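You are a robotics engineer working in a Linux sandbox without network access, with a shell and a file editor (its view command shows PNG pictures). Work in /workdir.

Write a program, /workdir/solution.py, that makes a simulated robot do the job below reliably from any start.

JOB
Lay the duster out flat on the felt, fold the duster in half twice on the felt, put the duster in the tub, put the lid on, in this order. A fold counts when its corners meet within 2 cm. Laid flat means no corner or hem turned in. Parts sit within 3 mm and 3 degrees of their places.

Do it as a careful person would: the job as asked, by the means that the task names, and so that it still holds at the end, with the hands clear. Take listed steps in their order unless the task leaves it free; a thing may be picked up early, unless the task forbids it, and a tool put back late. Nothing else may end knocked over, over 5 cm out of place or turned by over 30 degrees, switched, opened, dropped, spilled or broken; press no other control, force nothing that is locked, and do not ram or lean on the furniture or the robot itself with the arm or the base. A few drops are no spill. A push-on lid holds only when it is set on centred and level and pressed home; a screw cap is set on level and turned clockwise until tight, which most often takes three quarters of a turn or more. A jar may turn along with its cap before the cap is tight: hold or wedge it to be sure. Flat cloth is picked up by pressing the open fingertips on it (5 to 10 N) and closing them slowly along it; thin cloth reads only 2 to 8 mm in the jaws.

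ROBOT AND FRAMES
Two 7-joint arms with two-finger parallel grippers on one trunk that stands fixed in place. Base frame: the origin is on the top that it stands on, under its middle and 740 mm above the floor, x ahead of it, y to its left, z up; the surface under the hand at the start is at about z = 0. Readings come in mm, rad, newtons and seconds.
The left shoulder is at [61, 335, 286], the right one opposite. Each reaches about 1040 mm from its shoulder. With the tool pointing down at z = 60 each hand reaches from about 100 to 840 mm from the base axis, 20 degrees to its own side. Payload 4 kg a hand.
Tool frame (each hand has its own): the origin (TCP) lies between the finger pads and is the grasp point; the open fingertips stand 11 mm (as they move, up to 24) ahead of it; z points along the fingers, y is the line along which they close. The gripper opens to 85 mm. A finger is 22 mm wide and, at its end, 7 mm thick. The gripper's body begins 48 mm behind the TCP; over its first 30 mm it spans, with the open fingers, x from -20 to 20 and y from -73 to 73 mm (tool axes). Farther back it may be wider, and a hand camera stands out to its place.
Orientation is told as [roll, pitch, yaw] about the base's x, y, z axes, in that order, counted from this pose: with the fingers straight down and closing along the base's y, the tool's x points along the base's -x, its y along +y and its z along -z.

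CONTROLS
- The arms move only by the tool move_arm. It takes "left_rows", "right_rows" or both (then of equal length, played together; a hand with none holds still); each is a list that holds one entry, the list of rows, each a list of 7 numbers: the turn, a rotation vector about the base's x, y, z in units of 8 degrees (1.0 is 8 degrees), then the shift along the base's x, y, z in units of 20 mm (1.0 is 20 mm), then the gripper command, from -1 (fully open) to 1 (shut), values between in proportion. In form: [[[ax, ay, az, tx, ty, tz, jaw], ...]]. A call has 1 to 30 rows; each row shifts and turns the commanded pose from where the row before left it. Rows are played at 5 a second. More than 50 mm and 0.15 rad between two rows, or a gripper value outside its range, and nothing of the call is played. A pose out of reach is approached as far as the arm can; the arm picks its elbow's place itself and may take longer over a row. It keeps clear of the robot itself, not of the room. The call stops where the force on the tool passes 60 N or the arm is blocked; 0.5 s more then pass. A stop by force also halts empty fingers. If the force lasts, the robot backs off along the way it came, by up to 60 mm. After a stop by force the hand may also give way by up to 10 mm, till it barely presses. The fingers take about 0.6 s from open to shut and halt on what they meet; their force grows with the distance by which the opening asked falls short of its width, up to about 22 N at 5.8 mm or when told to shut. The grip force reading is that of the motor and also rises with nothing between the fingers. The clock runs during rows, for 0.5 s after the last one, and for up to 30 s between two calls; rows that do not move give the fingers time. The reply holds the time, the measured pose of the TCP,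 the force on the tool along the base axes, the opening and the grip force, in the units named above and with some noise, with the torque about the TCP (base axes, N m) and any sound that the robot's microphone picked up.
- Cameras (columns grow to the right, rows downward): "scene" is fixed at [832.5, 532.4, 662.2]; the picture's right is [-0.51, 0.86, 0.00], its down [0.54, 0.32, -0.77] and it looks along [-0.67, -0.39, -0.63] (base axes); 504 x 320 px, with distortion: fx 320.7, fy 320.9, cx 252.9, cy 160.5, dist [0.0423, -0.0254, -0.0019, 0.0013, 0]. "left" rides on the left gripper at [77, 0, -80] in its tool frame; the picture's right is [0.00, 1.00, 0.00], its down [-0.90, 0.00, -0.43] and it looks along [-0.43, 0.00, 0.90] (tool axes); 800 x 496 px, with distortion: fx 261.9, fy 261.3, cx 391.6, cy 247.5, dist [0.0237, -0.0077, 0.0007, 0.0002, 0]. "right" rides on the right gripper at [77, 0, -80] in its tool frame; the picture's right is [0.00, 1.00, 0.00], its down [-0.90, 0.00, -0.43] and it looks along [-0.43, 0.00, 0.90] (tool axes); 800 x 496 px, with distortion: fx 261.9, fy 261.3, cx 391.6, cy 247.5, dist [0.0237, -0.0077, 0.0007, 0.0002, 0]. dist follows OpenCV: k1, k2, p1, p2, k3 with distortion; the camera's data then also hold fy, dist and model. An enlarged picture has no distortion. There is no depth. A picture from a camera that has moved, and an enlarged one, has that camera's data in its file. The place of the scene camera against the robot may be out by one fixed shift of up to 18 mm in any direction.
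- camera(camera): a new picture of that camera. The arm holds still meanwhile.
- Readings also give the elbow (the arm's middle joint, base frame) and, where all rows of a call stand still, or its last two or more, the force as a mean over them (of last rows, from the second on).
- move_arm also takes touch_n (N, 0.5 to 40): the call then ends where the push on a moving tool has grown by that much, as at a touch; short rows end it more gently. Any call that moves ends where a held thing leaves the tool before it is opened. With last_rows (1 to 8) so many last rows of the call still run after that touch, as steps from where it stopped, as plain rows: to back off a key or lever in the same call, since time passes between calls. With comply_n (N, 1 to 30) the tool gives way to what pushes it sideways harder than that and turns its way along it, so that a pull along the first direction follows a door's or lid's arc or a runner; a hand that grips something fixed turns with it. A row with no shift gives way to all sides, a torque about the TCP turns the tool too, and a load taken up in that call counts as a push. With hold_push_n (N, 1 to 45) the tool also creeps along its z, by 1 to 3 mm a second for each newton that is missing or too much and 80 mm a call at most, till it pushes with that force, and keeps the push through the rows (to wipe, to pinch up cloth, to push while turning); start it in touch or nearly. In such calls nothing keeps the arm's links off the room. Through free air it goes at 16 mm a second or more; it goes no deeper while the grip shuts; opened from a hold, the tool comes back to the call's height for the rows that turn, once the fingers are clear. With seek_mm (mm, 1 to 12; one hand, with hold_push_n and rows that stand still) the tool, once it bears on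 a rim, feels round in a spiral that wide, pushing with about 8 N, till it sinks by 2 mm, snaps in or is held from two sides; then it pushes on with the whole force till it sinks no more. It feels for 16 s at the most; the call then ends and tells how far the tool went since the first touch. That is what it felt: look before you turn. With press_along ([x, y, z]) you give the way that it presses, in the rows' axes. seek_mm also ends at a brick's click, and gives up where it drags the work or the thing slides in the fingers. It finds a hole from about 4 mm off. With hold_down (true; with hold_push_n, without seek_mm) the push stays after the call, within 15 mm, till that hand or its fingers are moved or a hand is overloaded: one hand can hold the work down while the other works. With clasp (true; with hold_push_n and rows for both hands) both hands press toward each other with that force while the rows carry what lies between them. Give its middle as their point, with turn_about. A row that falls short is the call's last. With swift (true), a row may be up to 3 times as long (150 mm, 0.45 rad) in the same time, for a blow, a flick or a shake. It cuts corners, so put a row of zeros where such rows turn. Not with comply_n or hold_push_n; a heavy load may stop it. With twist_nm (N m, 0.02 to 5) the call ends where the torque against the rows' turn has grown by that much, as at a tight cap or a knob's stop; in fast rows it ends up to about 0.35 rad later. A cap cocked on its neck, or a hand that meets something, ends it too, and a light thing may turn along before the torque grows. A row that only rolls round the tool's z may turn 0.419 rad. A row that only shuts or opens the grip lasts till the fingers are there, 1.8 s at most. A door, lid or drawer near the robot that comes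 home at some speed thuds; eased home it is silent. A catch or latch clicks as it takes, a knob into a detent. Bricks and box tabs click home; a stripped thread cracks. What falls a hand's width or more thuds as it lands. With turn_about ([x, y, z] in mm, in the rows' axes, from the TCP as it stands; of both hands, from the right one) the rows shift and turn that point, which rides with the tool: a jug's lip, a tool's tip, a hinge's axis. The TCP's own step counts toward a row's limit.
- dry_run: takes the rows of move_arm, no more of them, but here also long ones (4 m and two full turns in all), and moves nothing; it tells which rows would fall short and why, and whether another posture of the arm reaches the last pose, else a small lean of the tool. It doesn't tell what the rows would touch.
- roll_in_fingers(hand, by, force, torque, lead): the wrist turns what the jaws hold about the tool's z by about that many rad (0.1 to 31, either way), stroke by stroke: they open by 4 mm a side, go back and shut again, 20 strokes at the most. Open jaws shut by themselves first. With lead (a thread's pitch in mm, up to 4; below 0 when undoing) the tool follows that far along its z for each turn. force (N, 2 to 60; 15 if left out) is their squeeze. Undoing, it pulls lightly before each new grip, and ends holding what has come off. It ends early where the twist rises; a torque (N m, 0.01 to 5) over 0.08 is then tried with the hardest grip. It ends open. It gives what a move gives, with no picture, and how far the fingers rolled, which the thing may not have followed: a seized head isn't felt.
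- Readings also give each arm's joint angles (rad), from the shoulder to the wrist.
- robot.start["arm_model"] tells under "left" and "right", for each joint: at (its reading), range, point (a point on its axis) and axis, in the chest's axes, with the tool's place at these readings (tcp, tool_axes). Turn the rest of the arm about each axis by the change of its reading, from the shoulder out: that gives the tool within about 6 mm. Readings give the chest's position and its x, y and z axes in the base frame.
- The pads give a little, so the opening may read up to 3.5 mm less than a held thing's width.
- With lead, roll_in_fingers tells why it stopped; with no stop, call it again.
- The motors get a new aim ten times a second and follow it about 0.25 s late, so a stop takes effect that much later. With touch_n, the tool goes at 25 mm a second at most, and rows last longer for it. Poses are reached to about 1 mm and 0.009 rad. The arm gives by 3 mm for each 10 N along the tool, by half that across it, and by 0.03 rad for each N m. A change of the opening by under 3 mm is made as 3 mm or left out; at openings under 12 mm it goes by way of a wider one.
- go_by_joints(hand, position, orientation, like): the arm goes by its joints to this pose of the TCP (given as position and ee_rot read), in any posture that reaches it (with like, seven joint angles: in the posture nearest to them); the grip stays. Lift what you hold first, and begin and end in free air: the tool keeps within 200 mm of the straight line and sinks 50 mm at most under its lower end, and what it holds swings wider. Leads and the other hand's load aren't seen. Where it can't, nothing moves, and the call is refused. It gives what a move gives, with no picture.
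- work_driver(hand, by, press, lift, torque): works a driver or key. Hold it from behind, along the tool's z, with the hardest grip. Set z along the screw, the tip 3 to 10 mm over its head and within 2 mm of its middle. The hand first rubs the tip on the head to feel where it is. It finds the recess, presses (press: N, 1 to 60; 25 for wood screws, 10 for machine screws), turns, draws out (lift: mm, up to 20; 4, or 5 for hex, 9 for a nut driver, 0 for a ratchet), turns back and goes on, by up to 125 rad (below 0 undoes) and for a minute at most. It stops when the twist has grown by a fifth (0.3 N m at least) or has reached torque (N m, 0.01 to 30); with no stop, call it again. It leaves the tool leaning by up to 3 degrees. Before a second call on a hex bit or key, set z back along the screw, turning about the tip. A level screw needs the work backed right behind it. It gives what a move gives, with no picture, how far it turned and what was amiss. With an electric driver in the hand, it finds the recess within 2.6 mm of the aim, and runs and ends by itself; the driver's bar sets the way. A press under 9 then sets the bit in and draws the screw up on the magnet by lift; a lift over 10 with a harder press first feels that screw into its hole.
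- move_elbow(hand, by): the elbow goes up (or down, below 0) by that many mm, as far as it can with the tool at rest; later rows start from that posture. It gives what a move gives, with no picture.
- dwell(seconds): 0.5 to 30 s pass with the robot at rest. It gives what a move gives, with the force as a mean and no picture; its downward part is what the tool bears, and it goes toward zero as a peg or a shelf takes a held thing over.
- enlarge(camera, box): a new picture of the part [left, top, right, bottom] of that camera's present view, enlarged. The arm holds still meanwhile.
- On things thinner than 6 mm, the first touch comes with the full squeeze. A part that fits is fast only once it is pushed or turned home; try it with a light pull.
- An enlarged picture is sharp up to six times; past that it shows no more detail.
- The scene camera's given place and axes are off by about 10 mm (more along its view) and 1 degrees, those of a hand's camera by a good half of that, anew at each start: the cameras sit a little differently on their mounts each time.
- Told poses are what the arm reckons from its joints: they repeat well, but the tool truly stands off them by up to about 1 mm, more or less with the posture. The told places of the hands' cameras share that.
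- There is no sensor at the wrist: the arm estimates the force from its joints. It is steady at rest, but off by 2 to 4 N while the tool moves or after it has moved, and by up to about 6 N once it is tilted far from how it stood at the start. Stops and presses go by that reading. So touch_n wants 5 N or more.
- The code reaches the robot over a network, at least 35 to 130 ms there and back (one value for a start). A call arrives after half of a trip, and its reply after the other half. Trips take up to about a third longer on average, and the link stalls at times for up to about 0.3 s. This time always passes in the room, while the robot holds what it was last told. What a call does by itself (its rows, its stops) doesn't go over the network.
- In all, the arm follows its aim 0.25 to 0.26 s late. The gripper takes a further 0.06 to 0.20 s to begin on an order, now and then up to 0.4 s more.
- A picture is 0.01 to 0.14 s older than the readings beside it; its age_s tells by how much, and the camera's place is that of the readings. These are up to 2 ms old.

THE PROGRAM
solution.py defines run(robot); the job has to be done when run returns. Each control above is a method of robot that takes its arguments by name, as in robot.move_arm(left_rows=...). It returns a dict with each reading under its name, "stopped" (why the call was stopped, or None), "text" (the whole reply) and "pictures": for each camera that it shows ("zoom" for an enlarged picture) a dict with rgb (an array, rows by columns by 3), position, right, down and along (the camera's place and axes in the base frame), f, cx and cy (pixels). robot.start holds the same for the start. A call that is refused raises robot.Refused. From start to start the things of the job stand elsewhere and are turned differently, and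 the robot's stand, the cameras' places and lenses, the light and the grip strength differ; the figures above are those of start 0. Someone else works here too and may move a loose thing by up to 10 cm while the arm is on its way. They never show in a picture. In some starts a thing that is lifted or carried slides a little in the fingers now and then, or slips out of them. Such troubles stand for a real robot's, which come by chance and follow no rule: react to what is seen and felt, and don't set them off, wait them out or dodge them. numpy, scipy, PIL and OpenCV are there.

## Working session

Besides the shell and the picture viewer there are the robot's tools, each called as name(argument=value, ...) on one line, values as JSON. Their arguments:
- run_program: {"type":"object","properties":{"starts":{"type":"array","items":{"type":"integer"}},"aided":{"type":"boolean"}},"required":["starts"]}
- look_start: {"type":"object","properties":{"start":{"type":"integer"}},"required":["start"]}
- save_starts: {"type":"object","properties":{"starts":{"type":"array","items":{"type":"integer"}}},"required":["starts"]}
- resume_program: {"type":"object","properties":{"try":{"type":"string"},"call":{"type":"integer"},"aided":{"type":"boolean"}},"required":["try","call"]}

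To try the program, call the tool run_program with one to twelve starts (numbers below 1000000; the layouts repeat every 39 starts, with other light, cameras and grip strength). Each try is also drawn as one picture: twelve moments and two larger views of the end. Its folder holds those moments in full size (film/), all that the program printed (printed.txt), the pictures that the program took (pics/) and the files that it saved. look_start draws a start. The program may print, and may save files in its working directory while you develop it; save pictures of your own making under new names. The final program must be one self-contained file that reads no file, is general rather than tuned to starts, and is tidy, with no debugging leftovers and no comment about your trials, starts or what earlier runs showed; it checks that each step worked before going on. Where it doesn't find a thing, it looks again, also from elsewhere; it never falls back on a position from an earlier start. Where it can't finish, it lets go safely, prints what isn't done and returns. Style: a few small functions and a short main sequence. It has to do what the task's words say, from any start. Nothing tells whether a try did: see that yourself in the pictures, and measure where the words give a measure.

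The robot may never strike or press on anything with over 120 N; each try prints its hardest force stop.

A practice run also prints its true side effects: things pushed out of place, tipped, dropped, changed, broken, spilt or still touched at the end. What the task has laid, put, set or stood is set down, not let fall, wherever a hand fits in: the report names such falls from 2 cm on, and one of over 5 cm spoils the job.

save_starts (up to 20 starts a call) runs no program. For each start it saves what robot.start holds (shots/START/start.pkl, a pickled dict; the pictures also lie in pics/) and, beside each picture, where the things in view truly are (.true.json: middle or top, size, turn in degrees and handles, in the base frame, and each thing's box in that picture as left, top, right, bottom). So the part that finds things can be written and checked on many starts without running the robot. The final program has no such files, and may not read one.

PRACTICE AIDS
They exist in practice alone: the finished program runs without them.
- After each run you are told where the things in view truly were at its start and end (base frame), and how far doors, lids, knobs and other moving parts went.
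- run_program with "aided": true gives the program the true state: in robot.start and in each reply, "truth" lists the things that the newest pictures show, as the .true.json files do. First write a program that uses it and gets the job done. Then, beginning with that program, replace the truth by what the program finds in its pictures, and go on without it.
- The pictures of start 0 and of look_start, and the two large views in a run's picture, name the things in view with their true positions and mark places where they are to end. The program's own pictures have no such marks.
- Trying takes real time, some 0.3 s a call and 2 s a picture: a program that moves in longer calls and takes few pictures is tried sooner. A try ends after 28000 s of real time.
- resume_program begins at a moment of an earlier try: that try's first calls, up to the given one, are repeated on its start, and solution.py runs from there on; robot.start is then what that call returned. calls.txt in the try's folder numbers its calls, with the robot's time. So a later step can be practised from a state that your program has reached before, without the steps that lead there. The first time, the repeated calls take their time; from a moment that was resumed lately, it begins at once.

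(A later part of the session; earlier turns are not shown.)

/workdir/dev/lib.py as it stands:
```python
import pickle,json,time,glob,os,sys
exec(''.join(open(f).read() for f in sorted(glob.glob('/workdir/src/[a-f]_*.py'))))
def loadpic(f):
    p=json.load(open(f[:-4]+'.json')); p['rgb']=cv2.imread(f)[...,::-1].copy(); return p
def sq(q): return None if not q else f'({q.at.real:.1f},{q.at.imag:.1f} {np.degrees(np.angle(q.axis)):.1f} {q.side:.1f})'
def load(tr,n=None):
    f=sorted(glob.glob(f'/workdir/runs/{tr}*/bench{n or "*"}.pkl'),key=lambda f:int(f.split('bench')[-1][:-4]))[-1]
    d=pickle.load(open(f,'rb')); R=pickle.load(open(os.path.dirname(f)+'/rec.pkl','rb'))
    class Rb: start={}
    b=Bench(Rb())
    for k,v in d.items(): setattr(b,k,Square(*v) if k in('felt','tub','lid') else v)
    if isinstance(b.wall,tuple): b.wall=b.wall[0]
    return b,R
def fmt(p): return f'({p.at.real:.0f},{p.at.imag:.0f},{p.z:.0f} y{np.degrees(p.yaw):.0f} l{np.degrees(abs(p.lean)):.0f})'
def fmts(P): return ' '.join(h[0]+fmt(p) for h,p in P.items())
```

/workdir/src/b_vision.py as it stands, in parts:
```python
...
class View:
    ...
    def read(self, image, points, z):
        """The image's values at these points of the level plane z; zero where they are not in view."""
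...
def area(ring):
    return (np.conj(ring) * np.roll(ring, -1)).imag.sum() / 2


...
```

```bash
cd /workdir; cat src/z_dev.py; cat dev/z1.py; cat dev/multi.py; cat dev/common.py; cat dev/resume.py; cat dev/lg.sh
```

```text
# ---- dev tail
import time, pickle, sys, traceback
T0=time.time(); REC=[]
def log(*a,out=False):
    t=f"[{time.time()-T0:.0f}] "+' '.join(str(x).replace("np.float64","").replace("np.complex128","") for x in a)
    open('log.txt','a').write(t+'\n')
    if out: print(t)
def fmt(p): return f'({p.at.real:.0f},{p.at.imag:.0f},{p.z:.0f} y{np.degrees(p.yaw):.0f} l{np.degrees(abs(p.lean)):.0f})'
def fmts(P): return ' '.join(h[0]+fmt(p) for h,p in P.items())
class Spy:
    def __init__(s,r): SPY[:]=[s]; s.r=r; s.start=r.start; s.Refused=r.Refused; s.truth={}; s.n=0; s.t=0
    def __getattr__(s,name):
        f=getattr(s.r,name)
        def g(**k):
            s.n+=1
            if s.t>LIMIT: raise SystemError('time limit')
            try: r=f(**k)
            except s.Refused as e: log(s.n,'REFUSED',name,e); raise
            if r.get("t",s.t)-s.t>14: log(s.n,"LONG",name,round(r["t"]-s.t,1))
            s.last=r
            s.t=r.get("t",s.t)
            if name in('camera','enlarge'): s.truth.update({t['name']:t for t in r.get('truth',[])})
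            if name=='dry_run':
                for key in r:
                    if 'fall short' in key: log(s.n,'dry',key[:5],r[key].split("(",1)[-1][:60])
            elif r.get('stopped'): log(s.n,'touch' if 'as much as' in r['stopped'] else 'STOP',r['stopped'][11:30 if 'as much as' in r['stopped'] else 100])
            if name=='move_elbow': log(s.n,'elbow',k['hand'],r[k['hand']+'_elbow'])
            return r
        return g
def sq(q): return None if not q else f'({q.at.real:.1f},{q.at.imag:.1f} {np.degrees(np.angle(q.axis)):.1f} {q.side:.1f})'
def save(): pickle.dump(REC,open('rec.pkl','wb'))
_bm=best_move
def best_move(bench,moves):
    t=time.time(); r=_bm(bench,moves); d=[c for c,m in moves if m is r[0]][0]
    log(f'  move V{VARIANT[0]} doubt {d:.1f}',fmts(r[1]),'->',fmts(r[2][-1]),f'{time.time()-t:.1f}s'); REC[-1]['grips']=[g.at for g in r[0].grips]; REC[-1]['tag']=REC[-1].get('tag','')+f' V{VARIANT[0]}'; save(); return r
_st=stretch
def stretch(bench,sure):
    a=bench.arms; s0=abs(a.pose('left').at-a.pose('right').at); _st(bench,sure); r=abs(a.pose("left").at-a.pose("right").at); log(f"  stretch {int(sure)} {s0:.0f}->{r:.0f}",a.state['left_opening'],a.state['right_opening']); return r
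_pi=pinch
def pinch(bench,*a,**k):
    r=_pi(bench,*a,**k); A=bench.arms; log('  pinched n',bench.robot.n,[(h[0],A.state[h+'_opening'],round(A.pose(h).z,1),A.state[h+'_contact_force'][2]) for h in HANDS if A.jaws[h]==0]); return r
_ld=Bench.look_down
def look_down(s,*a,**k): s.lastview=_ld(s,*a,**k); return s.lastview
Bench.look_down=look_down
_ol=Bench.outline
def outline(b):
    ring=_ol(b); spy=b.robot
    d=spy.truth.get('duster',{}); cs=corners_of(ring); v=b.ringview
    P=grid(ring.mean(),260,1.0,b.felt.axis)[::-1]
    REC.append(dict(ring=ring,truth=d,img=v.read(v.rgb,P,2).astype(np.uint8),P0=P[0,0],ax=b.felt.axis,n=spy.n)); save()
    pickle.dump({k:v for k,v in vars(b).items() if k in('wall','mounts','duster','last_held','middle')} | {k:tuple(getattr(b,k)) for k in ('felt','tub','lid')},open(f'bench{spy.n}.pkl','wb'))
    log(f'#{len(REC)} n{spy.n} t{spy.t:.0f} area {area(ring)/297**2:.3f} open',d.get('lies_open'),[(round(np.degrees(c.angle)),round(c.blunt)) for c in cs] if len(cs)<6 else len(cs))
    return ring
Bench.outline=outline
_run=run
def run(robot):
    spy=Spy(robot); b=Bench(spy)
    try: test(spy,b) if 'test' in globals() else _run(spy)
    except Exception as e:
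        log('EXC',repr(e),[(f.name,f.lineno) for f in traceback.extract_tb(e.__traceback__)][1:],out=True)
    log('end t',spy.t,'calls',spy.n,[round(area(r['ring'])/297**2,2) for r in REC],out=True)

def wrap(name,show):
    f=globals()[name]
    def g(*a,**k):
        t=time.time(); r=f(*a,**k); log(' ',name,show(r,*a),f'{time.time()-t:.0f}s'); return r
    globals()[name]=g
wrap('best_fold',lambda r,*a:fmts(r[0])+' -> '+fmts(fold_path(*r)[-1]))
wrap('lid_plan',lambda r,*a:r[0]+fmt(r[1])+f' turn {r[2]:.2f}')
wrap('fold_spots',lambda r,*a:f'{len(r)} best {r[0][0]:.1f}' if r else 'none')
def corners4(b):
    d=b.robot.truth.get('duster')
    if d: C=np.array(d['own_corners']); return [round(np.linalg.norm(C[i]-C[j])) for i,j in ((0,1),(1,2),(2,3),(3,0),(0,2),(1,3))]
_if=is_folded
def is_folded(b,ring,way,width):
    r=_if(b,ring,way,width); quad=facing(ring,way); local=(ring-quad[:2].mean())/(1j*unit(quad[1]-quad[0]))
    REC[-1].setdefault('checks',[]).append((way,width,r)); save()
    log(f'  folded? {width:.0f} {int(r)} n{b.robot.n} len {local.real.max():.0f} wid {np.ptp(local.imag):.0f} way {np.degrees(np.angle(way)):.0f}',corners4(b),out=abs(area(ring)/HALF/width-1)<0.4); return r
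_tr=take_ridge
def take_ridge(b,P):
    r=_tr(b,P); b.robot.camera(camera='scene'); log('  ridge',[b.arms.state[h+'_opening'] for h in P],corners4(b)); return r
_sd=set_down
def set_down(b): log('HITCH',b.robot.n,sys.exc_info()[1],out=True); _sd(b)

wrap('locate',lambda r,v,k,at,*a:f'{k.name} {k.top:.0f} {sq(r)} off {abs(r.at-at) if r else -1:.1f}')
wrap('sized_up',lambda r,*a:f'{sq(r[0])} top {r[1]:.1f}')
wrap('lower_lid',lambda r,b,h,*a:f'{r} {fmt(b.arms.pose(h))} F{b.arms.state[h+"_contact_force"]} n{b.robot.n}')
_ln=lies_neatly
def lies_neatly(b,ring):
    r=_ln(b,ring); sd=cv2.minAreaRect(np.float32(np.c_[ring.real,ring.imag]))[1]
    log(f'  neat? {int(r)} n{b.robot.n} {sd[0]:.0f}x{sd[1]:.0f} fill {area(ring)/np.prod(sd):.2f} out {outside(b.tub,ring).max():.0f}',corners4(b),out=True); return r
_hi=Hitch.__init__
def hi(s,m):
    _hi(s,m); log('hitch:',m,[f.name for f in traceback.extract_stack()[-5:-1]],SPY[0].n if SPY else '',*([SPY[0].last['text'].replace('\n',' | ')[:900]] if 'get there' in m else []))
Hitch.__init__=hi
SPY=[]

LIMIT=800
_lt=lay_in_tub
def lay_in_tub(b,held,*a):
    b.robot.camera(camera='scene'); h,=held; log('  stow pinch',h,b.arms.state[h+'_opening'],corners4(b),fmts(held),out=True); _lt(b,held,*a)
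_lo=locate
def locate(v,k,*a):
    r=_lo(v,k,*a)
    if k is FULL_TUB: S=SPY[0]; log('  at rim',S.last['left_opening'],S.last['right_opening'],corners4(type('B',(),dict(robot=S))),out=True)
    return r
_sm=smooth
def smooth(b,ring): log('  smooth n',b.robot.n); REC[-1]['tag']='smooth'; _sm(b,ring)

_kt=Bench.keep_track
def kt(b,view):
    b.ringview=view; t,l=b.tub,b.lid; _kt(b,view)
    if (t,l)!=(b.tub,b.lid): log('  TRACK tub',round(abs(t.at-b.tub.at)),'lid',round(abs(l.at-b.lid.at)),out=True)
Bench.keep_track=kt

_so=sweep_out
def sweep_out(b,ring,c): log('  sweep n',b.robot.n,round(c.blunt)); REC[-1]['tag']='sweep'; _so(b,ring,c)
_to=turn_over
def turn_over(b,*a): log('  turn n',b.robot.n); REC[-1]['tag']='turn'; _to(b,*a)
_th=try_hold
def try_hold(b,hands,w):
    A=b.arms; pl=A.play; got=[]
    def play(*a,**k):
        r=pl(*a,**k); got.append([(h[0],A.state[h+'_opening']) for h in hands]); return r
    A.play=play
    try: _th(b,hands,w)
    finally: del A.play; log('  tried',got[0])
_wo=wipe_off
def wipe_off(b,w):
    A=b.arms; log('  wipe',[(h[0],A.state[h+'_opening'],fmt(A.pose(h))) for h in b.creeps]); _wo(b,w)
def state(b,t):
    ring=b.outline(); C=tc(b); q=quad_of(ring); Z=C@[1,1j,0]
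    log(t,f'area {area(ring)/297**2:.3f} top',b.robot.truth['duster']['top_z'],'off',[round(min(abs(q-z))) for z in Z],'z',C[:,2].astype(int).tolist(),'n',b.robot.n,out=True); return ring
def turn_over(b,ring,bad):
    quad=quad_of(ring); k=np.argmin(abs(quad-bad)); moves=[]
    lay=Lay(212,296,63,b.hem.spots)
    for j in (k+1,k+2):
        a,c,d,e=np.roll(quad,-j); ua,uc=unit(e-a),unit(d-c); ac=unit(c-a)
        moves.append((0,Move([Grip(a+80*ua+18*ac,ua),Grip(c+80*uc-18*ac,uc)],unit(ua+uc),lay)))
    move,poses,path=best_move(b,moves); hands=list(poses)
    hover(b,poses,[46]*2,path,ring); pinch(b,poses,7); try_hold(b,hands,46)
    way,path=hang(b,hands,move.ahead,move.lay); b.arms.follow(path[:-2]+[raised(path[-1],9)],25); b.arms.set_jaws(HANDS,18); b.arms.follow([raised(b.arms.poses(),70)],25)
def sweep(b,ring,bad,tip=0.04):
    A=b.arms; c=min(corners_of(ring),key=lambda c:abs(c.at-bad)); Z=tc(b)@[1,1j,0]; k=np.argmin(abs(Z-bad))
    q=quad_of(ring); j=np.argmin(abs(q-bad)); u=unit(unit(q[j-1]-q[j])+unit(q[(j+1)%4]-q[j])); h=along(ring-q[j],u).min(); w=min(2*h+12,80)
    log('sweep h',round(h),out=True)
    _,P=pinch_stances(b,[Grip(q[j]+u*(2*h+18),u)])[0]; (hand,p),=P.items(); P={hand:p._replace(lean=p.lean-tip*u)}
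    hover(b,P,[0],()); own(b,hand,'over',(290,190,490,340)); A.follow([{hand:backed_off(P[hand],25)}],20); A.feel([P],5,6)
    A.rub({hand:-u*w/2},w,5,4); own(b,hand,'swept',(290,190,490,340)); A.follow([raised(A.poses([hand]),70)],25); own(b,hand,'after',(290,190,490,340))
def round_at(b,ring,bad):
    moves=[(d,m) for d,m in spreading_moves(ring,b.drape,b.hem,[]) if len(m.grips)==2 and min(abs(g.at-bad) for g in m.grips)<70]
    spread(b,ring,moves)
def test(spy,b):
    restore(spy,b,0,0); k=BAD[KEY[0]]; ring=state(b,'start'); plan_lays(b); bad=lambda:tc(b)[k]@[1,1j,0]
    turn_over(b,ring,bad()); ring=state(b,'turned')
    sweep(b,ring,bad()); ring=state(b,'swept')
    round_at(b,ring,bad()); ring=state(b,'round')
    smooth(b,ring); ring=state(b,'smoothed')
BAD={'093_start3/164':3,'093_start10/101':1}
# multi.py harness.py 'params' TRY/N ... : build a program that resumes from any of these moments
import sys,subprocess,pickle
h,par,pts=sys.argv[1],sys.argv[2],sys.argv[3:]
S={}
for p in pts:
    tr,n=p.split('/'); n,_,bn=n.partition(':'); S[p]=(open(f'/workdir/runs/{tr}/bench{bn or n}.pkl','rb').read(),[l for l in open(f'/workdir/runs/{tr}/calls.txt') if l.split()[0].rstrip(':.')==n][0])
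import re
T={k:(v[0],float(re.search(r't\s*=?\s*([0-9.]+)',v[1]).group(1)) if re.search(r'\bt\s*=?\s*([0-9.]+)',v[1]) else float(re.findall(r'[0-9]+\.[0-9]+',v[1])[0])) for k,v in S.items()}
print({k:v[1] for k,v in T.items()})
tail=f'POINTS={T!r}\n'+open('/workdir/dev/resume.py').read().replace("d=pickle.loads(SAVED)","t=spy.dwell(seconds=0.5)['t']; key=min(POINTS,key=lambda k:abs(POINTS[k][1]-t)); KEY[:]=[key]; d=pickle.loads(POINTS[key][0]); log(key,t)")+'KEY=[]\nLIMIT=5000\n'+open('/workdir/dev/common.py').read()+open('/workdir/dev/'+h).read()+'\n'+par+'\n'
open('/tmp/res_tail.py','w').write(tail); subprocess.run(['/workdir/dev/build.sh','/tmp/res_tail.py'])
def meet(spy):
    d=spy.truth.get('duster')
    if d: C=np.array(d['own_corners']); return [round(np.linalg.norm(C[i]-C[j])) for i,j in ((0,1),(1,2),(2,3),(3,0),(0,2),(1,3))]
K=[0]
def snap(b,tag,at,size=330,z=20):
    p=b.robot.start.get('pictures',{}).get('scene') or SCENE.get('p') or SCENE.setdefault('p',b.robot.camera(camera='scene')['pictures']['scene'])
    d=xyz(at,z)-p['position']; r=d@p['along']; u=p['cx']+p['f']*(d@p['right'])/r; v=p['cy']+p['f']*(d@p['down'])/r; h=p['f']*size/r/2
    im=b.robot.enlarge(camera='scene',box=[int(max(0,u-h)),int(max(0,v-h*.66)),int(min(504,u+h)),int(min(320,v+h*.66))])['pictures']['zoom']['rgb']
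    K[0]+=1; cv2.imwrite(f'x{K[0]:02d}_{tag}.png',np.asarray(im)[...,::-1])
SCENE={}
def rel(b,way,tag):
    """true corners in the frame of the way, from the hands' middle"""
    d=b.robot.truth.get('duster'); C=np.array(d['own_corners']); P=(C[:,0]+1j*C[:,1]); m=P.mean(); Q=(P-m)/way
    log(tag,'along',np.round(Q.real).astype(int).tolist(),'across',np.round(Q.imag).astype(int).tolist(),'z',C[:,2].astype(int).tolist(),'max',max(meet(b.robot)),out=True)
def tc(b): return np.array(b.robot.truth['duster']['own_corners'])
def own(b,hand,tag,box=(330,215,450,325)):
    im=b.robot.enlarge(camera=hand,box=list(box))['pictures']['zoom']['rgb']; K[0]+=1
    im=np.clip(255*(np.asarray(im)/255.)**0.6,0,255).astype(np.uint8); cv2.imwrite(f'x{K[0]:02d}_{tag}.png',im[...,::-1])
def land(b,P,F=8):
    A=b.arms; A.follow([{h:backed_off(p,22) for h,p in P.items()}],20); A.feel([{h:backed_off(p,1) for h,p in P.items()}],5,F)
def restore(spy,b,tr,n):
    """bench as saved at an earlier look"""
    d=pickle.loads(SAVED)
    for k,v in d.items(): setattr(b,k,Square(*v) if k in('felt','tub','lid') else v)
    if isinstance(b.wall,tuple): b.wall=b.wall[0]
    b.arms.state=spy.dwell(seconds=0.5)
    for h in HANDS: b.arms.jaws[h]=round(b.arms.state[h+'_opening']) if b.arms.state[h+'_opening']>12 else 0
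#!/bin/bash
# lg.sh RUN starts...
r=$1; shift; for s in "$@"; do echo == $s; grep -a -E '#|pinched|tried|stretch|HITCH|STOP|FOLD|EXC|sweep|smooth|turn n|move V|folded|neat|stow|TRACK' /workdir/runs/${r}_start$s/log.txt | cut -d' ' -f2- | tr -d "()'" | sed 's/ open .*//; s/ area//; s/ t\([0-9]*\) / t\1 /; s/pinched n//; s/move \(V.\) doubt \([0-9.-]*\).*/\1 d\2/; s/, [0-9.-]*, [0-9.-]*\([],]\)/\1/g; s/the //g; s/force on tool passed its limit at//; s/readings are.*//; s/stretch/st/; s/did not get there.*//; s/; commanded.*//; s/EXC SystemErr.*/LIMIT/' | tr '\n' ' ' | sed 's/#/\n#/g' | tr -s ' '| tr -d ',' | cut -c1-190; done
```

```bash
cd /workdir; sed -n '/spreading the duster/,$p' src_080/e_cloth.py; sed -n '/^def pinch(/,/^def /p' src_080/e_cloth.py
```

```text
# ---------------------------------------------------------------- spreading the duster

CORNER_WIDTH = 38


def corner_grip(corner):
    return Grip(corner.at + corner.inward * np.clip(29 - corner.blunt, 18, 27), corner.inward)


def plan_lays(bench):
    """Plans how the duster is laid on the felt: from one corner, and from a hem so that two hands reach another hem."""
    def regrip(middle, way):
        for extra, hem in ((0, -way), (1, 1j * way), (1, -1j * way)):
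            outward = hem * unit(1 + np.array([1j, -1j]))
            yield extra + pinch_stances(bench, [Grip(middle + 178 * out, -out) for out in outward])[0][0] / 2

    def onward(middle, way):
        costs = regrip(middle, way)
        tail = next(costs)
        return tail if tail < 1.5 else min(tail, *costs)
    bench.middle = bench.felt.at
    bench.hem = Lay(262, 307, 112, felt_spots(bench, DUSTER_SIDE, DUSTER_SIDE, onward))
    bench.middle = bench.hem.spots[0][1]
    kite = np.r_[np.linspace(-230, 200, 12), 100j, -100j]
    drapes = [(clutter(bench, bench.middle + way * kite, 15) / 2, bench.middle, way)
              for way in bench.felt.axis * np.exp(2j * np.pi * np.arange(12) / 12)]
    bench.drape = Lay(380, 425, 168, sorted(drapes, key=cost_of))


def falseness(corner):
    """How little this looks like one of the duster's own corners, lying open."""
    return min(abs(corner.angle - np.pi / 2) / 0.25 + max(0, corner.blunt - 3) / 3, 5)


def spreading_moves(ring, drape, hem, last_held):
    """(doubt, move)s: both ends of a straight side for two hands; a corner or any point of the outline for one."""
    corners, moves = corners_of(ring), []
    for a, b, stray in sides_of(ring, corners):
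        length = abs(b.at - a.at)
        if 190 < length < 315:
            lesser, greater = sorted(map(falseness, (a, b)))
            doubt = lesser + greater / 2 + max(0, 290 - length) / 40 + stray / 12
            doubt += 2 * sum(abs(corner.at - at) < 75 for corner in (a, b) for at in last_held) * (len(last_held) - 1)
            moves.append((doubt, Move([corner_grip(a), corner_grip(b)], -1j * unit(b.at - a.at), hem)))
    for corner in corners:
        doubt = 7 + max(0, corner.angle - 1.7) / 0.3 + max(0, corner.blunt) / 8 - abs(corner.at - ring.mean()) / 150
        moves.append((doubt, Move([corner_grip(corner)], -corner.inward, drape)))
    for point, inward in zip(ring[::25], 1j * unit(np.roll(ring, -8) - np.roll(ring, 8))[::25]):
        moves.append((12, Move([Grip(point + 24 * inward, inward)], -inward, drape)))
    return moves


def stretch(bench, sure):
    """Draws the hands apart until the cloth between them is taut: by a little where it is sure to be a whole hem."""
    arms = bench.arms

    def apart(by):
        held = arms.poses()
        return [{hand: pose._replace(at=pose.at + by / 2 * unit(pose.at - middle_of(held))) for hand, pose in held.items()}]

    def span():
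        return abs(arms.pose('left').at - arms.pose('right').at)
    arms.follow(apart(np.clip(234 - span(), 5, 12) if sure else 4), 3)
    if not sure and arms.feel(apart(max(300 - span(), 10)), 2, 3.5):
        arms.follow(apart(-5))


def spread(bench, ring, moves):
    """One round of lifting the duster and laying it down again."""
    nearly_flat = area(ring) > 0.89 * DUSTER_SIDE ** 2
    move, poses, path = best_move(bench, moves)
    hands = list(poses)
    hover(bench, poses, [CORNER_WIDTH] * 2, path, ring if nearly_flat else None)
    pinch(bench, poses, 6, [grip.inward * (CORNER_WIDTH / 2 - 2) for grip in move.grips])
    way, path = hang(bench, hands, move.ahead, move.lay)
    if len(hands) == 2:
        stretch(bench, nearly_flat and abs(move.grips[0].at - move.grips[1].at) > 238)
        _, path = hang(bench, hands, way, move.lay)
    bench.arms.follow(path, 25)
    wipe_off(bench, CORNER_WIDTH + 6)


def smooth(bench, ring):
    """Presses on both ends of each hem that two hands reach, and pulls it straight."""
    arms, quad = bench.arms, quad_of(ring)
    spots = quad + 26 * unit(ring.mean() - quad)
    for ends in zip(spots, np.roll(spots, -1)):
        way = unit(ends[1] - ends[0])
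        cost, poses = min((stances(bench, {hand: Pose(at, 0, wound(hand, at, np.angle(way * turn)), 0j) for hand, at, turn in zip(hands, ends, turns)})
                           for hands, turns in product(permutations(HANDS), product(QUARTERS, repeat=2))), key=cost_of)
        if cost < OUT / 2:
            hover(bench, poses, (0, 0), (), ring)
            arms.follow([{hand: backed_off(pose, 16) for hand, pose in poses.items()}], 20)
            arms.feel([poses], 5, 6)
            arms.rub(dict(zip(poses, (-12 * way, 12 * way))), 0, 6, 4)
            arms.follow([raised(arms.poses(), 60)], 25)


def lies_flat(bench, ring):
    """Whether the duster lies open on the felt, with four pointed corners and straight hems."""
    quad = quad_of(ring)
    tips = [tip_toward(ring, unit(corner - ring.mean())) for corner in quad]
    return (area(ring) > 0.925 * DUSTER_SIDE ** 2 and outside(bench.felt, ring).max() < 0
            and all(reach > 194 and narrow < 28 and 26 < wide < 52 for reach, narrow, wide in tips)
            and all(stray < 13 for _, _, stray in sides_of(ring, corners_of(ring))))


def flatten(bench, ring):
    """Lays the duster out, beginning with this outline, until it lies flat; returns its outline then."""
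    best = stale = 0
    while bench.has_time():
        try:
            ring = bench.outline() if ring is None else ring
            if lies_flat(bench, ring):
                smooth(bench, ring)
                ring = bench.outline()
                if lies_flat(bench, ring):
                    return ring
            best, stale = (area(ring), 0) if area(ring) > best + 1000 else (best, stale + 1)
            moves = spreading_moves(ring, bench.drape, bench.hem, bench.last_held)
            if stale > 5:
                moves, best = [entry for entry in moves if entry[1].lay is bench.drape], 0
            spread(bench, ring, [(doubt + bench.random.normal(0, 0.4), move) for doubt, move in moves])
        except Hitch:
            set_down(bench)
        ring = None
    raise Hitch('the duster does not come to lie flat')
def pinch(bench, poses, force, creeps=(0, 0), pauses=()):
    """Presses the hovering fingers on the cloth and shuts them, each hand creeping as given meanwhile."""
    arms, width = bench.arms, max(bench.arms.jaws[hand] for hand in poses)
    arms.follow([{hand: backed_off(pose, 22) for hand, pose in poses.items()}], 20)
    arms.feel([{hand: backed_off(pose, 1) for hand, pose in poses.items()}], 5, 8)
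    for wide, narrow in zip((width, *pauses), (*pauses, 0)):
        arms.rub({hand: creep * (wide - narrow) / width for hand, creep in zip(poses, creeps)}, narrow, force, 6 * (wide == width))
    bench.creeps = {hand: creep / np.exp(1j * poses[hand].yaw) for hand, creep in zip(poses, creeps)}
    if not all(map(arms.holds, poses)):
        wipe_off(bench, width + 6)
        raise Hitch('the pinch took nothing')


def hang(bench, hands, ahead, lay):
```

```bash
cd /workdir; cat dev/mock.py; cat dev/rec.py; cat dev/tk.py; ls runs | tail -30; nproc; free -g
```

```text
# kinematic stand-in robot with a painted table, to catch plain errors
import os,pickle,json,sys,numpy as np,cv2
from scipy.spatial.transform import Rotation as R
class Mock:
    class Refused(Exception): pass
    def __init__(s,n):
        s.start=pickle.load(open(f'/workdir/shots/{n}/start.pkl','rb')); s.st=dict(s.start); s.T={t['name']:t for t in json.load(open(f'/workdir/shots/{n}/pics/000_scene.true.json'))['things']}
        c=complex(*s.T['duster']['centre'][:2]); s.cloth=c+np.array([90,40+70j,-90+30j,-60-60j,30-70j]); s.lays=0; s.T={k:dict(v) for k,v in s.T.items()}
    def paint(s,p):
        H,W=p['rgb'].shape[:2]; v,u=np.mgrid[:H,:W]; d=((u-p['cx'])/p['f'])[...,None]*p['right']+((v-p['cy'])/p['f'])[...,None]*p['down']+p['along']
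        def at(z): t=(z-p['position'][2])/np.minimum(d[...,2],-1e-3); return p['position'][0]+t*d[...,0]+1j*(p['position'][1]+t*d[...,1])
        def loc(n,z): t=s.T[n]; return (at(z)-complex(*t.get('top',t.get('centre'))[:2]))*np.exp(-1j*np.radians(t['yaw']))
        box=lambda q,h:(abs(q.real)<h)&(abs(q.imag)<h)
        im=np.zeros((H,W,3),np.uint8)+np.uint8([70,50,40]); q=loc('felt',0); im[(q.imag>-225)&(q.imag<540)&(abs(q.real)<800)]=200,165,113; im[box(q,210)]=98,99,100
        a=at(2); m=np.ones((H,W),bool)
        for i in range(len(s.cloth)): m&=((a-s.cloth[i-1])/(s.cloth[i]-s.cloth[i-1])).imag>0
        im[m]=200,165,80; im[box(loc('tub lid',s.T['tub lid'].get('z',10)),96)]=50,150,140
        if 'z' not in s.T['tub lid']: im[box(loc('tub',50),95)]=225,225,222
        p=dict(p,rgb=cv2.GaussianBlur(im,(0,0),0.8)); p.pop('dist',None); return p
    def cam(s,c):
        p=dict(s.start['pictures'][c])
        if c!='scene':
            M=R.from_euler('xyz',s.st[c+'_ee_rot']).as_matrix()@np.diag([-1,1,-1])
            p.update(position=s.st[c+'_position']+M@[77,0,-80],right=M@[0,1,0],down=M@[-.9023,0,-.431],along=M@[-.431,0,.9023])
        return p
    def camera(s,camera): return {'pictures':{camera:s.paint(s.cam(camera))}}
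    def enlarge(s,camera,box):
        p=s.cam(camera); k=800/(box[2]-box[0]); p.update(f=p['f']*k,fy=p['f']*k,cx=(p['cx']-box[0])*k,cy=(p['cy']-box[1])*k); return {'pictures':{'zoom':s.paint(p)}}
    def dry_run(s,**k): return {}
    def move_elbow(s,**k): return s.st
    def dwell(s,**k):
        s.st=dict(s.st,t=s.st['t']+30); s.n=getattr(s,'n',0)+1
        if s.n>int(os.environ.get('N',3)): raise SystemError('enough')
        return s.st
    def move_arm(s,**k):
        s.st=st=dict(s.st); stop='touch_n' in k and len(k)==3 and st['left_position'][2]>200
        for h,sh,sg in (('left',61+335j,-1),('right',61-335j,1)):
            for r in k.get(h+'_rows',[[]])[0][:2 if stop else 99]:
                assert len(r)==7 and np.linalg.norm(r[3:6])*20<=50 and np.linalg.norm(r[:3])*np.radians(8)<=0.15 and abs(r[6])<=1,r
                st[h+'_position']=np.array(st[h+'_position'])+20*np.array(r[3:6]); rot=R.from_rotvec(np.radians(8)*np.array(r[:3]))*R.from_euler('xyz',st[h+'_ee_rot']); st[h+'_ee_rot']=rot.as_euler('xyz')
                was=st[h+'_opening']; st[h+'_opening']=max((1-r[6])*42.5,2.0)
                if was<3<st[h+'_opening'] and h==[x for x in ('left','right') if x+'_rows' in k][0]: s.lays+=1; s.laid()
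            p=st[h+'_position']; b=np.angle(complex(*p[:2])-sh); j=list(st[h+'_joint angles']); j[6]=sg*np.angle(np.exp(1j*(st[h+'_ee_rot'][2]-b+np.pi))); st[h+'_joint angles']=j; st[h+'_elbow']=[sh.real,sh.imag,700]
        st['stopped']='touch' if stop else None; return st
    def laid(s):
        f=s.T['felt']; c=complex(*f['top'][:2]); a=np.exp(1j*np.radians(f['yaw'])); sqr=np.array([1+1j,-1+1j,-1-1j,1-1j])
        shapes=[np.array([200,-20+90j,-200,-20-90j]),np.array([148+148j,-148+148j,-148-100j,-100-148j,148-148j]),148.5*sqr,148.5*sqr.real+74j*sqr.imag,74*sqr]
        s.cloth=c+a*(-40+shapes[min(s.lays-1,4)])
if __name__=='__main__':
    g={}; exec(compile(open('/workdir/solution.py').read(),'solution.py','exec'),g)
    import os; os.chdir('/tmp')
    for n in sys.argv[1:]: print('== start',n); g['run'](Mock(int(n)))
# rec.py RUN starts [first last] : montage of recorded looks
exec(open('/workdir/dev/lib.py').read())
run=sys.argv[1]; W=int(os.environ.get('W',250)); cols=int(os.environ.get('C',8)); ims=[]
for s in sys.argv[2].split(','):
    s,_,sel=s.partition(':')
    R=pickle.load(open(glob.glob(f'/workdir/runs/{run}_*start{s}*/rec.pkl')[0] if s else glob.glob(f'/workdir/runs/{run}*/rec.pkl')[0],'rb')); idx=list(range(len(R)))
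    if sel: a,_,b=sel.partition('-'); idx=idx[int(a)-1:int(b or a)]
    for i in idx:
        r=R[i]; im=np.ascontiguousarray(r['img'][...,::-1]); n=im.shape[0]
        im=np.clip((im.astype(float)-30)*1.35,0,255).astype(np.uint8)
        px=lambda p:(int(round(((p-r['P0'])/r['ax']).real)),int(round(-((p-r['P0'])/r['ax']).imag)))
        for k,c in enumerate(r['truth'].get('own_corners',[])): cv2.circle(im,px(complex(*c[:2])),7,(0,0,255),2)
        for g in r.get('grips',[]): cv2.drawMarker(im,px(g),(255,0,0),cv2.MARKER_CROSS,22,3)
        m=r['ring'].mean(); x,y=px(m); h=int(os.environ.get('H',235)); im=cv2.copyMakeBorder(im,400,400,400,400,0)[y+400-h:y+400+h,x+400-h:x+400+h]
        im=cv2.resize(im,(W,W),interpolation=cv2.INTER_AREA); cv2.putText(im,f"{s}#{i+1} {area(r['ring'])/297**2:.2f} {r.get('tag','')}",(3,13),0,0.45,(255,255,255),1); ims.append(im)
    while len(ims)%cols and not os.environ.get('PACK'): ims.append(np.zeros((W,W,3),np.uint8))
while len(ims)%cols: ims.append(np.zeros((W,W,3),np.uint8))
cv2.imwrite('/workdir/view/m.png',np.vstack([np.hstack(ims[i:i+cols]) for i in range(0,len(ims),cols)]))
exec(open('/workdir/dev/lib.py').read())
for f in sorted(sum([glob.glob(f'/workdir/runs/{r}*/rec.pkl') for r in sys.argv[1].split(',')],[])):
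    R=pickle.load(open(f,'rb')); rows=['']*4; top=''
    if not any(area(r['ring'])>0.8*297**2 for r in R): continue
    for r in R:
        if not r['truth'].get('own_corners'): continue
        C=np.array(r['truth']['own_corners']); Z=C@[1,1j,0]; a=area(r['ring'])/297**2; top+=f'{a*100:4.0f} '
        q=quad_of(r['ring']) if a>0.8 else None
        for k in range(4):
            g=min([abs(x-Z[k]) for x in r.get('grips',[])],default=999)
            t=f'{min(abs(q-Z[k])):.0f}' if q is not None else '.'
            if q is not None and C[k,2]>7: t='^'+t
            rows[k]+=f'{t:>4}'+('*' if g<45 else ' ')
    print(f.split('/')[3]); print('  '+top)
    for k in range(4): print(k,rows[k])
080_start3
080_start5
080_start6
080_start7
081_start3
082_start3
083_start3
084_start3
085_start3
086_start3
087_start3
088_start3
089_start3
090_start3
091_start6
092_start6
093_start0
093_start10
093_start3
093_start5
093_start6
093_start7
094_start3
095_start10
096_start0
096_start10
096_start3
096_start5
096_start6
096_start7
2
               total        used        free      shared  buff/cache   available
Mem:               3           0           3           0           0           3
Swap:              0           0           0
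```

```bash
cd /workdir; for s in 6 10; do echo == $s; grep -a -E "folded|ridge|pinched|best_fold|HITCH|#" runs/096_start$s/log.txt | cut -c1-220 | sed -n '1,400p' | grep -a -B3 -A8 "folded? 297 1" | head -40; ls runs/096_start$s | grep bench | tr '\n' ' '; done; sed -n '200,212p' runs/096_start6/calls.txt | cut -c1-150
```

```text
== 6
[637]   best_fold l(198,111,0 y-224 l7) r(383,-70,0 y-44 l0) -> l(287,205,11 y-254 l7) r(356,-44,11 y-74 l0) 0s
[665]   pinched n 197 [('l', 3.2, (3.0), 7.8), ('r', 3.6, (1.4), 8.1)]
[690] #11 n205 t403 area 0.480 open 0.49 [(85, 4), (107, 3), (110, -2), (96, 2)]
[690]   folded? 297 1 n205 len 147 wid 303 way 16 [16, 289, 7, 295, 302, 282]
[695]   best_fold r(224,53,0 y16 l5) l(329,83,0 y-164 l5) -> r(224,137,11 y-14 l5) l(331,110,11 y-194 l5) 1s
[735]   pinched n 214 [('l', 2.9, (2.1), 7.0)]
[761]   ridge [7.2, 2.9] [25, 247, 2, 269, 267, 249]
[807] #12 n228 t462 area 0.287 open 0.3 [(100, 2), (86, 5), (85, 2), (131, -5), (107, 0)]
[807]   folded? 148 0 n228 len 186 wid 170 way 76 [104, 34, 67, 27, 82, 95]
[807]   folded? 297 0 n228 len 162 wid 200 way 16 [104, 34, 67, 27, 82, 95]
[832]   pinched n 234 [('l', 3.2, (4.3), 8.1), ('r', 4.0, (3.8), 8.7)]
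[914] #13 n252 t505 area 0.275 open 0.28 [(113, -4), (99, 1), (96, 1), (86, 7), (131, -2)]
bench118.pkl bench129.pkl bench150.pkl bench160.pkl bench190.pkl bench205.pkl bench228.pkl bench252.pkl bench31.pkl bench42.pkl bench58.pkl bench78.pkl bench98.pkl == 10
[792]   best_fold r(379,-74,0 y-44 l0) l(194,108,0 y-224 l7) -> r(355,-48,11 y-76 l0) l(290,203,11 y-256 l7) 0s
[826]   pinched n 261 [('l', 1.9, (2.8), 9.0), ('r', 1.9, (1.5), 6.0)]
[853] #13 n269 t542 area 0.498 open 0.51 [(89, 1), (90, 0), (115, -4), (106, -1)]
[853]   folded? 297 1 n269 len 155 wid 303 way 14 [9, 296, 32, 292, 288, 300]
[857]   best_fold r(209,52,0 y14 l4) l(324,81,0 y-166 l4) -> r(222,138,11 y-16 l4) l(336,106,11 y-196 l4) 1s
[902]   pinched n 278 [('l', 2.9, (2.6), 6.6)]
[923]   ridge [2.9, 2.9] [10, 264, 32, 261, 260, 267]
[959] #14 n293 t602 area 0.272 open 0.28 [(106, 2), (135, 1), (93, 2), (89, 0), (100, 1)]
[959]   folded? 148 0 n293 len 153 wid 165 way 74 [16, 21, 48, 30, 29, 45]
[959]   folded? 297 0 n293 len 163 wid 159 way 14 [16, 21, 48, 30, 29, 45]
[983]   pinched n 300 [('r', 2.4, (7.1), 8.7)]
[1037] #15 n310 t649 area 0.461 open 0.47 [(96, 0), (83, 10), (121, 3), (84, 4), (84, 11)]
bench108.pkl bench118.pkl bench146.pkl bench166.pkl bench186.pkl bench199.pkl bench226.pkl bench23.pkl bench254.pkl bench269.pkl bench293.pkl bench310.pkl bench330.pkl bench350.pkl bench371.pkl bench48.pkl bench68.pkl bench88.pkl 200 396.6 s move_arm
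201 397.8 s move_arm
202 398.8 s dwell
203 399.0 s dry_run
204 403.2 s move_arm
205 403.3 s enlarge
206 408.6 s dry_run
207 415.6 s move_arm
208 417.1 s move_elbow
209 417.1 s camera
210 417.2 s camera
211 418.6 s move_arm
212 419.8 s move_arm
```

```bash
cd /workdir; sed -n '/^def lay_plans/,/^def best_move/p' src_080/e_cloth.py; sed -n '/^def wipe_off/,/^def set_down/p' src_080/e_cloth.py; python dev/tk.py 080,079,078 2>&1 | cut -c1-170
```

```text
def lay_plans(bench, held, ahead, lay, limit=OUT):
    """(cost, way, path) for hanging the cloth over a spot's far end (4 stops) and drawing it down; the best first."""
    middle, height, plans = middle_of(held), max(pose.z for pose in held.values()), []
    high = lay.length + 45
    for spot_cost, centre, way in lay.spots:
        end, turn = centre + way * lay.behind, np.angle(way / ahead)
        across = end - way * lay.run - middle
        stops = [(middle + across * share, turn * share, max(z * high, min(height, high)))
                 for share, z in ((0, 0.45), (0.3, 0.9), (0.65, 1), (1, 1))]
        stops += [(end + way * s, turn, z) for s, z in ((-lay.run, high - 35), (80 - lay.run, high - 70), (35 + high / 2 - lay.run, high / 2 - 20),
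                                                        (high - lay.run - 15, 30), (10, 14), (0, 2))]
        base, worst, path = spot_cost + abs(turn) / 3 + abs(across) / 800, 0, []
        for at, angle, z in reversed(stops):
            if base + worst >= limit:
                break
            cost, poses = stances(bench, {hand: Pose(at + (pose.at - middle) * np.exp(1j * angle), z, pose.yaw + angle, 0j)
                                          for hand, pose in held.items()})
            worst, path = max(worst, cost), [poses] + path
        if base + worst < limit:
            plans.append((base + worst, way, path))
            limit = min(limit, base + worst + 2)
    return sorted(plans, key=cost_of)


def best_move(bench, moves):
def wipe_off(bench, width):
    """Lets go of a pinch on the table: the fingers press and wipe back the way they crept as they open."""
    arms = bench.arms
    held = arms.poses(bench.creeps)
    bench.last_held = [pose.at for pose in held.values()]
    arms.rub({hand: -1.47 * bench.creeps[hand] * np.exp(1j * pose.yaw) for hand, pose in held.items()}, width, 5, 3)
    arms.follow([raised(arms.poses(held), 70)], 25)


def set_down(bench):
080_start0
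    26   33   36   39   86   30   30   38   28   33   38    5    5    5    5    5    5    5    5    5    5    5 
0    .*   .*   .*   .*  ^7*   .*   .    .*   .    .*   .    .    .    .    .    .    .    .    .    .    .    . 
1    .    .    .    .*  61    .    .    .    .    .    .    .    .    .    .    .    .    .    .    .    .    . 
2    .    .    .    .   11    .    .*   .    .    .    .*   .    .    .    .    .    .    .    .    .    .    . 
3    .    .    .    .*  19    .    .    .    .    .    .    .    .    .    .    .    .    .    .    .    .    . 
080_start10
    24   31   50   94   95   95   95   98   49   45   45   25   23   23   68   84   95   97 
0    .    .    .*   5    8    7    7    6    .    .    .    .    .    .*   .   10*   3    4 
1    .    .    .*   9    6    7    6    7    .    .    .    .    .    .*   .   39   27*  14 
2    .    .    .    5    5    5    4    6    .    .    .    .    .    .*   .   71    7* ^11 
3    .*   .*   .    4    4    3    2   11    .    .    .    .    .    .*   .*  23*   7    9 
080_start3
    24   36   66   92   92   94   96   96   32   36   60   82   92   91   91   92   92   58   74   92   34   25   28 
0    .*   .*   .    4    4*   5    7*   8    .    .    .    2*   3*  16   14   14*  26    .    .*   6    .    .    . 
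1    .    .    .*  55*  54   42*  43   41*   .    .    .*  45  ^32  ^33* ^34* ^52  ^41*   .    .* ^38    .    .    . 
2    .    .    .*  16*   3    3*   1    2*   .*   .    .*  50    4    4*  21*   8    9*   .    .    6*   .*   .    . 
3    .    .*   .   24   25*  21   19*  21    .    .*   .   52*  43   41   29   25*  24    .*   .   66    .    .    . 
080_start5
    25   24   31   40   43   41   42   77   93   91   86   82   93   89   38   42   54   40   40   38   35   42   43 
0    .    .    .    .*   .    .    .*   .*   3   18*  22   18*  20    7*   .    .    .*   .    .*   .*   .    .*   .*
1    .    .    .    .    .    .    .    .*  11   12*   5    4*   5    7*   .    .    .    .    .    .    .    .    . 
2    .*   .    .*   .    .*   .    .    .   ^8*   1   27*  39    5*   1    .*   .*   .    .*   .    .    .*   .    . 
3    .    .    .    .    .    .    .*   .   29*  25  ^16*  56   25*  23    .    .    .    .    .    .    .    .    . 
080_start6
    23   24   33   27   33   42   35   43   43   93   95   96   93   95   93   96   35   44   42   27   37   49 
0    .    .    .    .    .*   .    .    .    .*  26    4*   2   19*  29   10*   1*   .    .*   .*   .    .    . 
1    .    .    .    .    .    .    .    .    .  ^15* ^27  ^18* ^27  ^20* ^17  ^16    .    .    .    .    .*   .*
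2    .*   .    .    .    .*   .*   .    .    .    6*   1    1*  49    7*   6    7    .*   .    .    .    .    . 
3    .    .    .    .    .*   .*   .    .*   .*  10    8*   6    7*   8    8*   8    .    .    .    .    .    . 
```

```bash
cd /workdir; cat > /tmp/q.py <<'E'
exec(open('/workdir/dev/lib.py').read())
for f in sorted(glob.glob('/workdir/runs/*/rec.pkl')):
    try: R=pickle.load(open(f,'rb'))
    except Exception: continue
    for r in R:
        t=r.get('truth') or {}
        if not t.get('own_corners') or 'ring' not in r: continue
        C=np.array(t['own_corners']); d=[round(np.linalg.norm(C[i]-C[j])) for i,j in ((0,1),(1,2),(2,3),(3,0),(0,2),(1,3))]
        s=sorted(d)
        if s[-1]<50 or (s[1]<35 and s[2]>270): print(f.split('/')[3],r.get('n'),d,'top',t.get('top_z'),'cz',C[:,2].round().tolist(),round(area(r['ring'])/297**2,3))
print(t)
E
python /tmp/q.py; grep -a -h "stow pinch\|at rim\|neat" runs/*/log.txt | cut -c1-150
```

```text
025_start2 107 [7, 294, 7, 284, 290, 287] top 18.0 cz [1.0, 1.0, 2.0, 1.0] 0.498
027_start2 4 [7, 294, 7, 284, 290, 287] top 18.0 cz [1.0, 1.0, 2.0, 1.0] 0.497
028_start2 4 [7, 294, 7, 284, 290, 287] top 18.0 cz [1.0, 1.0, 2.0, 1.0] 0.498
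029_start2 4 [7, 294, 7, 284, 290, 287] top 18.0 cz [1.0, 1.0, 2.0, 1.0] 0.498
030_start2 4 [7, 294, 7, 284, 290, 287] top 18.0 cz [1.0, 1.0, 2.0, 1.0] 0.498
030_start2 25 [8, 21, 27, 26, 14, 32] top 27.0 cz [1.0, 1.0, 1.0, 1.0] 0.245
031_start2 4 [7, 294, 7, 284, 290, 287] top 18.0 cz [1.0, 1.0, 2.0, 1.0] 0.498
032_start2 4 [7, 294, 7, 284, 290, 287] top 18.0 cz [1.0, 1.0, 2.0, 1.0] 0.498
033_start2 4 [7, 294, 7, 284, 290, 287] top 18.0 cz [1.0, 1.0, 2.0, 1.0] 0.498
034_start2 4 [7, 294, 7, 284, 290, 287] top 18.0 cz [1.0, 1.0, 2.0, 1.0] 0.498
037_start2 22 [5, 293, 16, 293, 294, 293] top 18.0 cz [1.0, 3.0, 1.0, 1.0] 0.494
039_start2 4 [5, 293, 16, 293, 294, 293] top 18.0 cz [1.0, 3.0, 1.0, 1.0] 0.492
040_start2 4 [5, 293, 16, 293, 294, 293] top 18.0 cz [1.0, 3.0, 1.0, 1.0] 0.492
040_start2 22 [30, 7, 9, 28, 34, 2] top 27.0 cz [1.0, 1.0, 3.0, 2.0] 0.267
041_start2 4 [5, 293, 16, 293, 294, 293] top 18.0 cz [1.0, 3.0, 1.0, 1.0] 0.492
042_start2 21 [13, 291, 11, 292, 301, 282] top 14.0 cz [2.0, 1.0, 3.0, 1.0] 0.498
042_start2 38 [4, 25, 39, 16, 25, 15] top 24.0 cz [7.0, 3.0, 1.0, 6.0] 0.264
043_start2 4 [13, 291, 11, 292, 301, 282] top 14.0 cz [2.0, 1.0, 3.0, 1.0] 0.499
044_start2 4 [13, 291, 11, 292, 301, 282] top 14.0 cz [2.0, 1.0, 3.0, 1.0] 0.498
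045_start2 4 [13, 291, 11, 292, 301, 282] top 14.0 cz [2.0, 1.0, 3.0, 1.0] 0.498
046_start2 4 [13, 291, 11, 292, 301, 282] top 14.0 cz [2.0, 1.0, 3.0, 1.0] 0.498
046_start2 32 [23, 30, 32, 34, 13, 22] top 27.0 cz [3.0, 3.0, 1.0, 7.0] 0.253
047_start9 29 [13, 291, 22, 278, 286, 284] top 21.0 cz [15.0, 5.0, 1.0, 21.0] 0.493
048_start2 21 [6, 292, 3, 291, 293, 289] top 18.0 cz [3.0, 1.0, 3.0, 3.0] 0.498
049_start2 4 [6, 292, 3, 291, 293, 289] top 18.0 cz [3.0, 1.0, 3.0, 3.0] 0.497
050_start2 4 [6, 292, 3, 291, 293, 289] top 18.0 cz [3.0, 1.0, 3.0, 3.0] 0.497
051_start2 4 [6, 292, 3, 291, 293, 289] top 18.0 cz [3.0, 1.0, 3.0, 3.0] 0.497
051_start2 21 [11, 31, 24, 32, 43, 23] top 37.0 cz [2.0, 1.0, 1.0, 1.0] 0.254
052_start2 4 [6, 292, 3, 291, 293, 289] top 18.0 cz [3.0, 1.0, 3.0, 3.0] 0.496
052_start2 25 [5, 40, 47, 10, 43, 8] top 26.0 cz [3.0, 1.0, 1.0, 2.0] 0.267
053_start2 4 [6, 292, 3, 291, 293, 289] top 18.0 cz [3.0, 1.0, 3.0, 3.0] 0.496
053_start2 30 [6, 33, 34, 7, 39, 2] top 21.0 cz [3.0, 2.0, 7.0, 1.0] 0.265
054_start9 22 [294, 19, 279, 14, 292, 281] top 26.0 cz [1.0, 1.0, 1.0, 1.0] 0.481
055_start9 23 [16, 292, 17, 289, 295, 286] top 16.0 cz [3.0, 1.0, 1.0, 1.0] 0.501
055_start9 44 [22, 23, 19, 21, 39, 13] top 33.0 cz [1.0, 2.0, 1.0, 4.0] 0.27
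056_start9 22 [288, 7, 288, 11, 294, 282] top 26.0 cz [5.0, 3.0, 1.0, 9.0] 0.442
056_start9 42 [31, 25, 28, 6, 32, 25] top 30.0 cz [14.0, 1.0, 1.0, 11.0] 0.253
058_start2 22 [8, 293, 7, 295, 297, 291] top 16.0 cz [1.0, 4.0, 2.0, 1.0] 0.493
060_start2 4 [8, 293, 7, 295, 297, 291] top 16.0 cz [1.0, 4.0, 2.0, 1.0] 0.493
060_start2 22 [17, 29, 20, 34, 45, 18] top 30.0 cz [2.0, 1.0, 1.0, 2.0] 0.274
061_start2 4 [17, 29, 20, 34, 45, 18] top 30.0 cz [2.0, 1.0, 1.0, 2.0] 0.275
063_start2 4 [8, 293, 7, 295, 297, 291] top 16.0 cz [1.0, 4.0, 2.0, 1.0] 0.493
064_start2 4 [8, 293, 7, 295, 297, 291] top 16.0 cz [1.0, 4.0, 2.0, 1.0] 0.493
065_start2 4 [8, 293, 7, 295, 297, 291] top 16.0 cz [1.0, 4.0, 2.0, 1.0] 0.493
067_start2 4 [8, 293, 7, 295, 297, 291] top 16.0 cz [1.0, 4.0, 2.0, 1.0] 0.493
068_start2 4 [8, 293, 7, 295, 297, 291] top 16.0 cz [1.0, 4.0, 2.0, 1.0] 0.493
068_start2 27 [3, 25, 28, 10, 24, 10] top 30.0 cz [3.0, 6.0, 7.0, 5.0] 0.245
069_start2 4 [8, 293, 7, 295, 297, 291] top 16.0 cz [1.0, 4.0, 2.0, 1.0] 0.493
069_start2 31 [4, 6, 7, 8, 5, 6] top 18.0 cz [3.0, 5.0, 1.0, 1.0] 0.252
070_start2 4 [6, 292, 3, 291, 293, 289] top 18.0 cz [3.0, 1.0, 3.0, 3.0] 0.496
070_start2 27 [12, 13, 8, 9, 2, 20] top 17.0 cz [3.0, 5.0, 2.0, 4.0] 0.254
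071_start2 4 [4, 6, 7, 8, 5, 6] top 18.0 cz [3.0, 5.0, 1.0, 1.0] 0.252
072_start2 4 [4, 6, 7, 8, 5, 6] top 18.0 cz [3.0, 5.0, 1.0, 1.0] 0.252
073_start2 4 [4, 6, 7, 8, 5, 6] top 18.0 cz [3.0, 5.0, 1.0, 1.0] 0.252
074_start2 4 [4, 6, 7, 8, 5, 6] top 18.0 cz [3.0, 5.0, 1.0, 1.0] 0.252
075_start2 4 [8, 293, 7, 295, 297, 291] top 16.0 cz [1.0, 4.0, 2.0, 1.0] 0.493
075_start2 25 [2, 4, 6, 7, 2, 7] top 16.0 cz [3.0, 5.0, 1.0, 1.0] 0.256
076_start2 4 [2, 4, 6, 7, 2, 7] top 16.0 cz [3.0, 5.0, 1.0, 1.0] 0.255
077_start2 4 [2, 4, 6, 7, 2, 7] top 16.0 cz [3.0, 5.0, 1.0, 1.0] 0.255
079_start2 4 [2, 4, 6, 7, 2, 7] top 16.0 cz [3.0, 5.0, 1.0, 1.0] 0.255
080_start10 220 [289, 6, 294, 21, 283, 300] top 29.0 cz [1.0, 2.0, 1.0, 1.0] 0.489
080_start10 241 [278, 5, 292, 23, 281, 288] top 29.0 cz [1.0, 3.0, 1.0, 1.0] 0.451
080_start10 252 [278, 5, 292, 23, 281, 288] top 29.0 cz [1.0, 3.0, 1.0, 1.0] 0.451
080_start10 274 [11, 3, 19, 15, 11, 19] top 31.0 cz [1.0, 4.0, 1.0, 1.0] 0.251
080_start10 297 [4, 9, 19, 15, 10, 18] top 34.0 cz [1.0, 4.0, 1.0, 1.0] 0.234
080_start10 320 [8, 14, 20, 15, 9, 22] top 36.0 cz [1.0, 4.0, 1.0, 1.0] 0.234
096_start10 269 [9, 296, 32, 292, 288, 300] top 25.0 cz [4.0, 6.0, 3.0, 8.0] 0.498
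096_start10 293 [16, 21, 48, 30, 29, 45] top 24.0 cz [3.0, 6.0, 1.0, 1.0] 0.272
096_start6 205 [16, 289, 7, 295, 302, 282] top 22.0 cz [1.0, 10.0, 6.0, 4.0] 0.48
{'name': 'duster', 'centre': [553.0, 295.0, 7.0], 'corners': [[703.0, 307.0, 1.0], [533.0, 431.0, 9.0], [391.0, 315.0, 9.0], [523.0, 137.0, 2.0]], 'top_z': 25.0, 'own_corners': [[406.0, 337.0, 1.0], [597.0, 413.0, 1.0], [687.0, 325.0, 1.0], [523.0, 137.0, 2.0]], 'lies_open': 0.59}
[95]   neat? 1 n24 150x157 fill 0.93 out -6 [16, 26, 18, 24, 36, 10]
```

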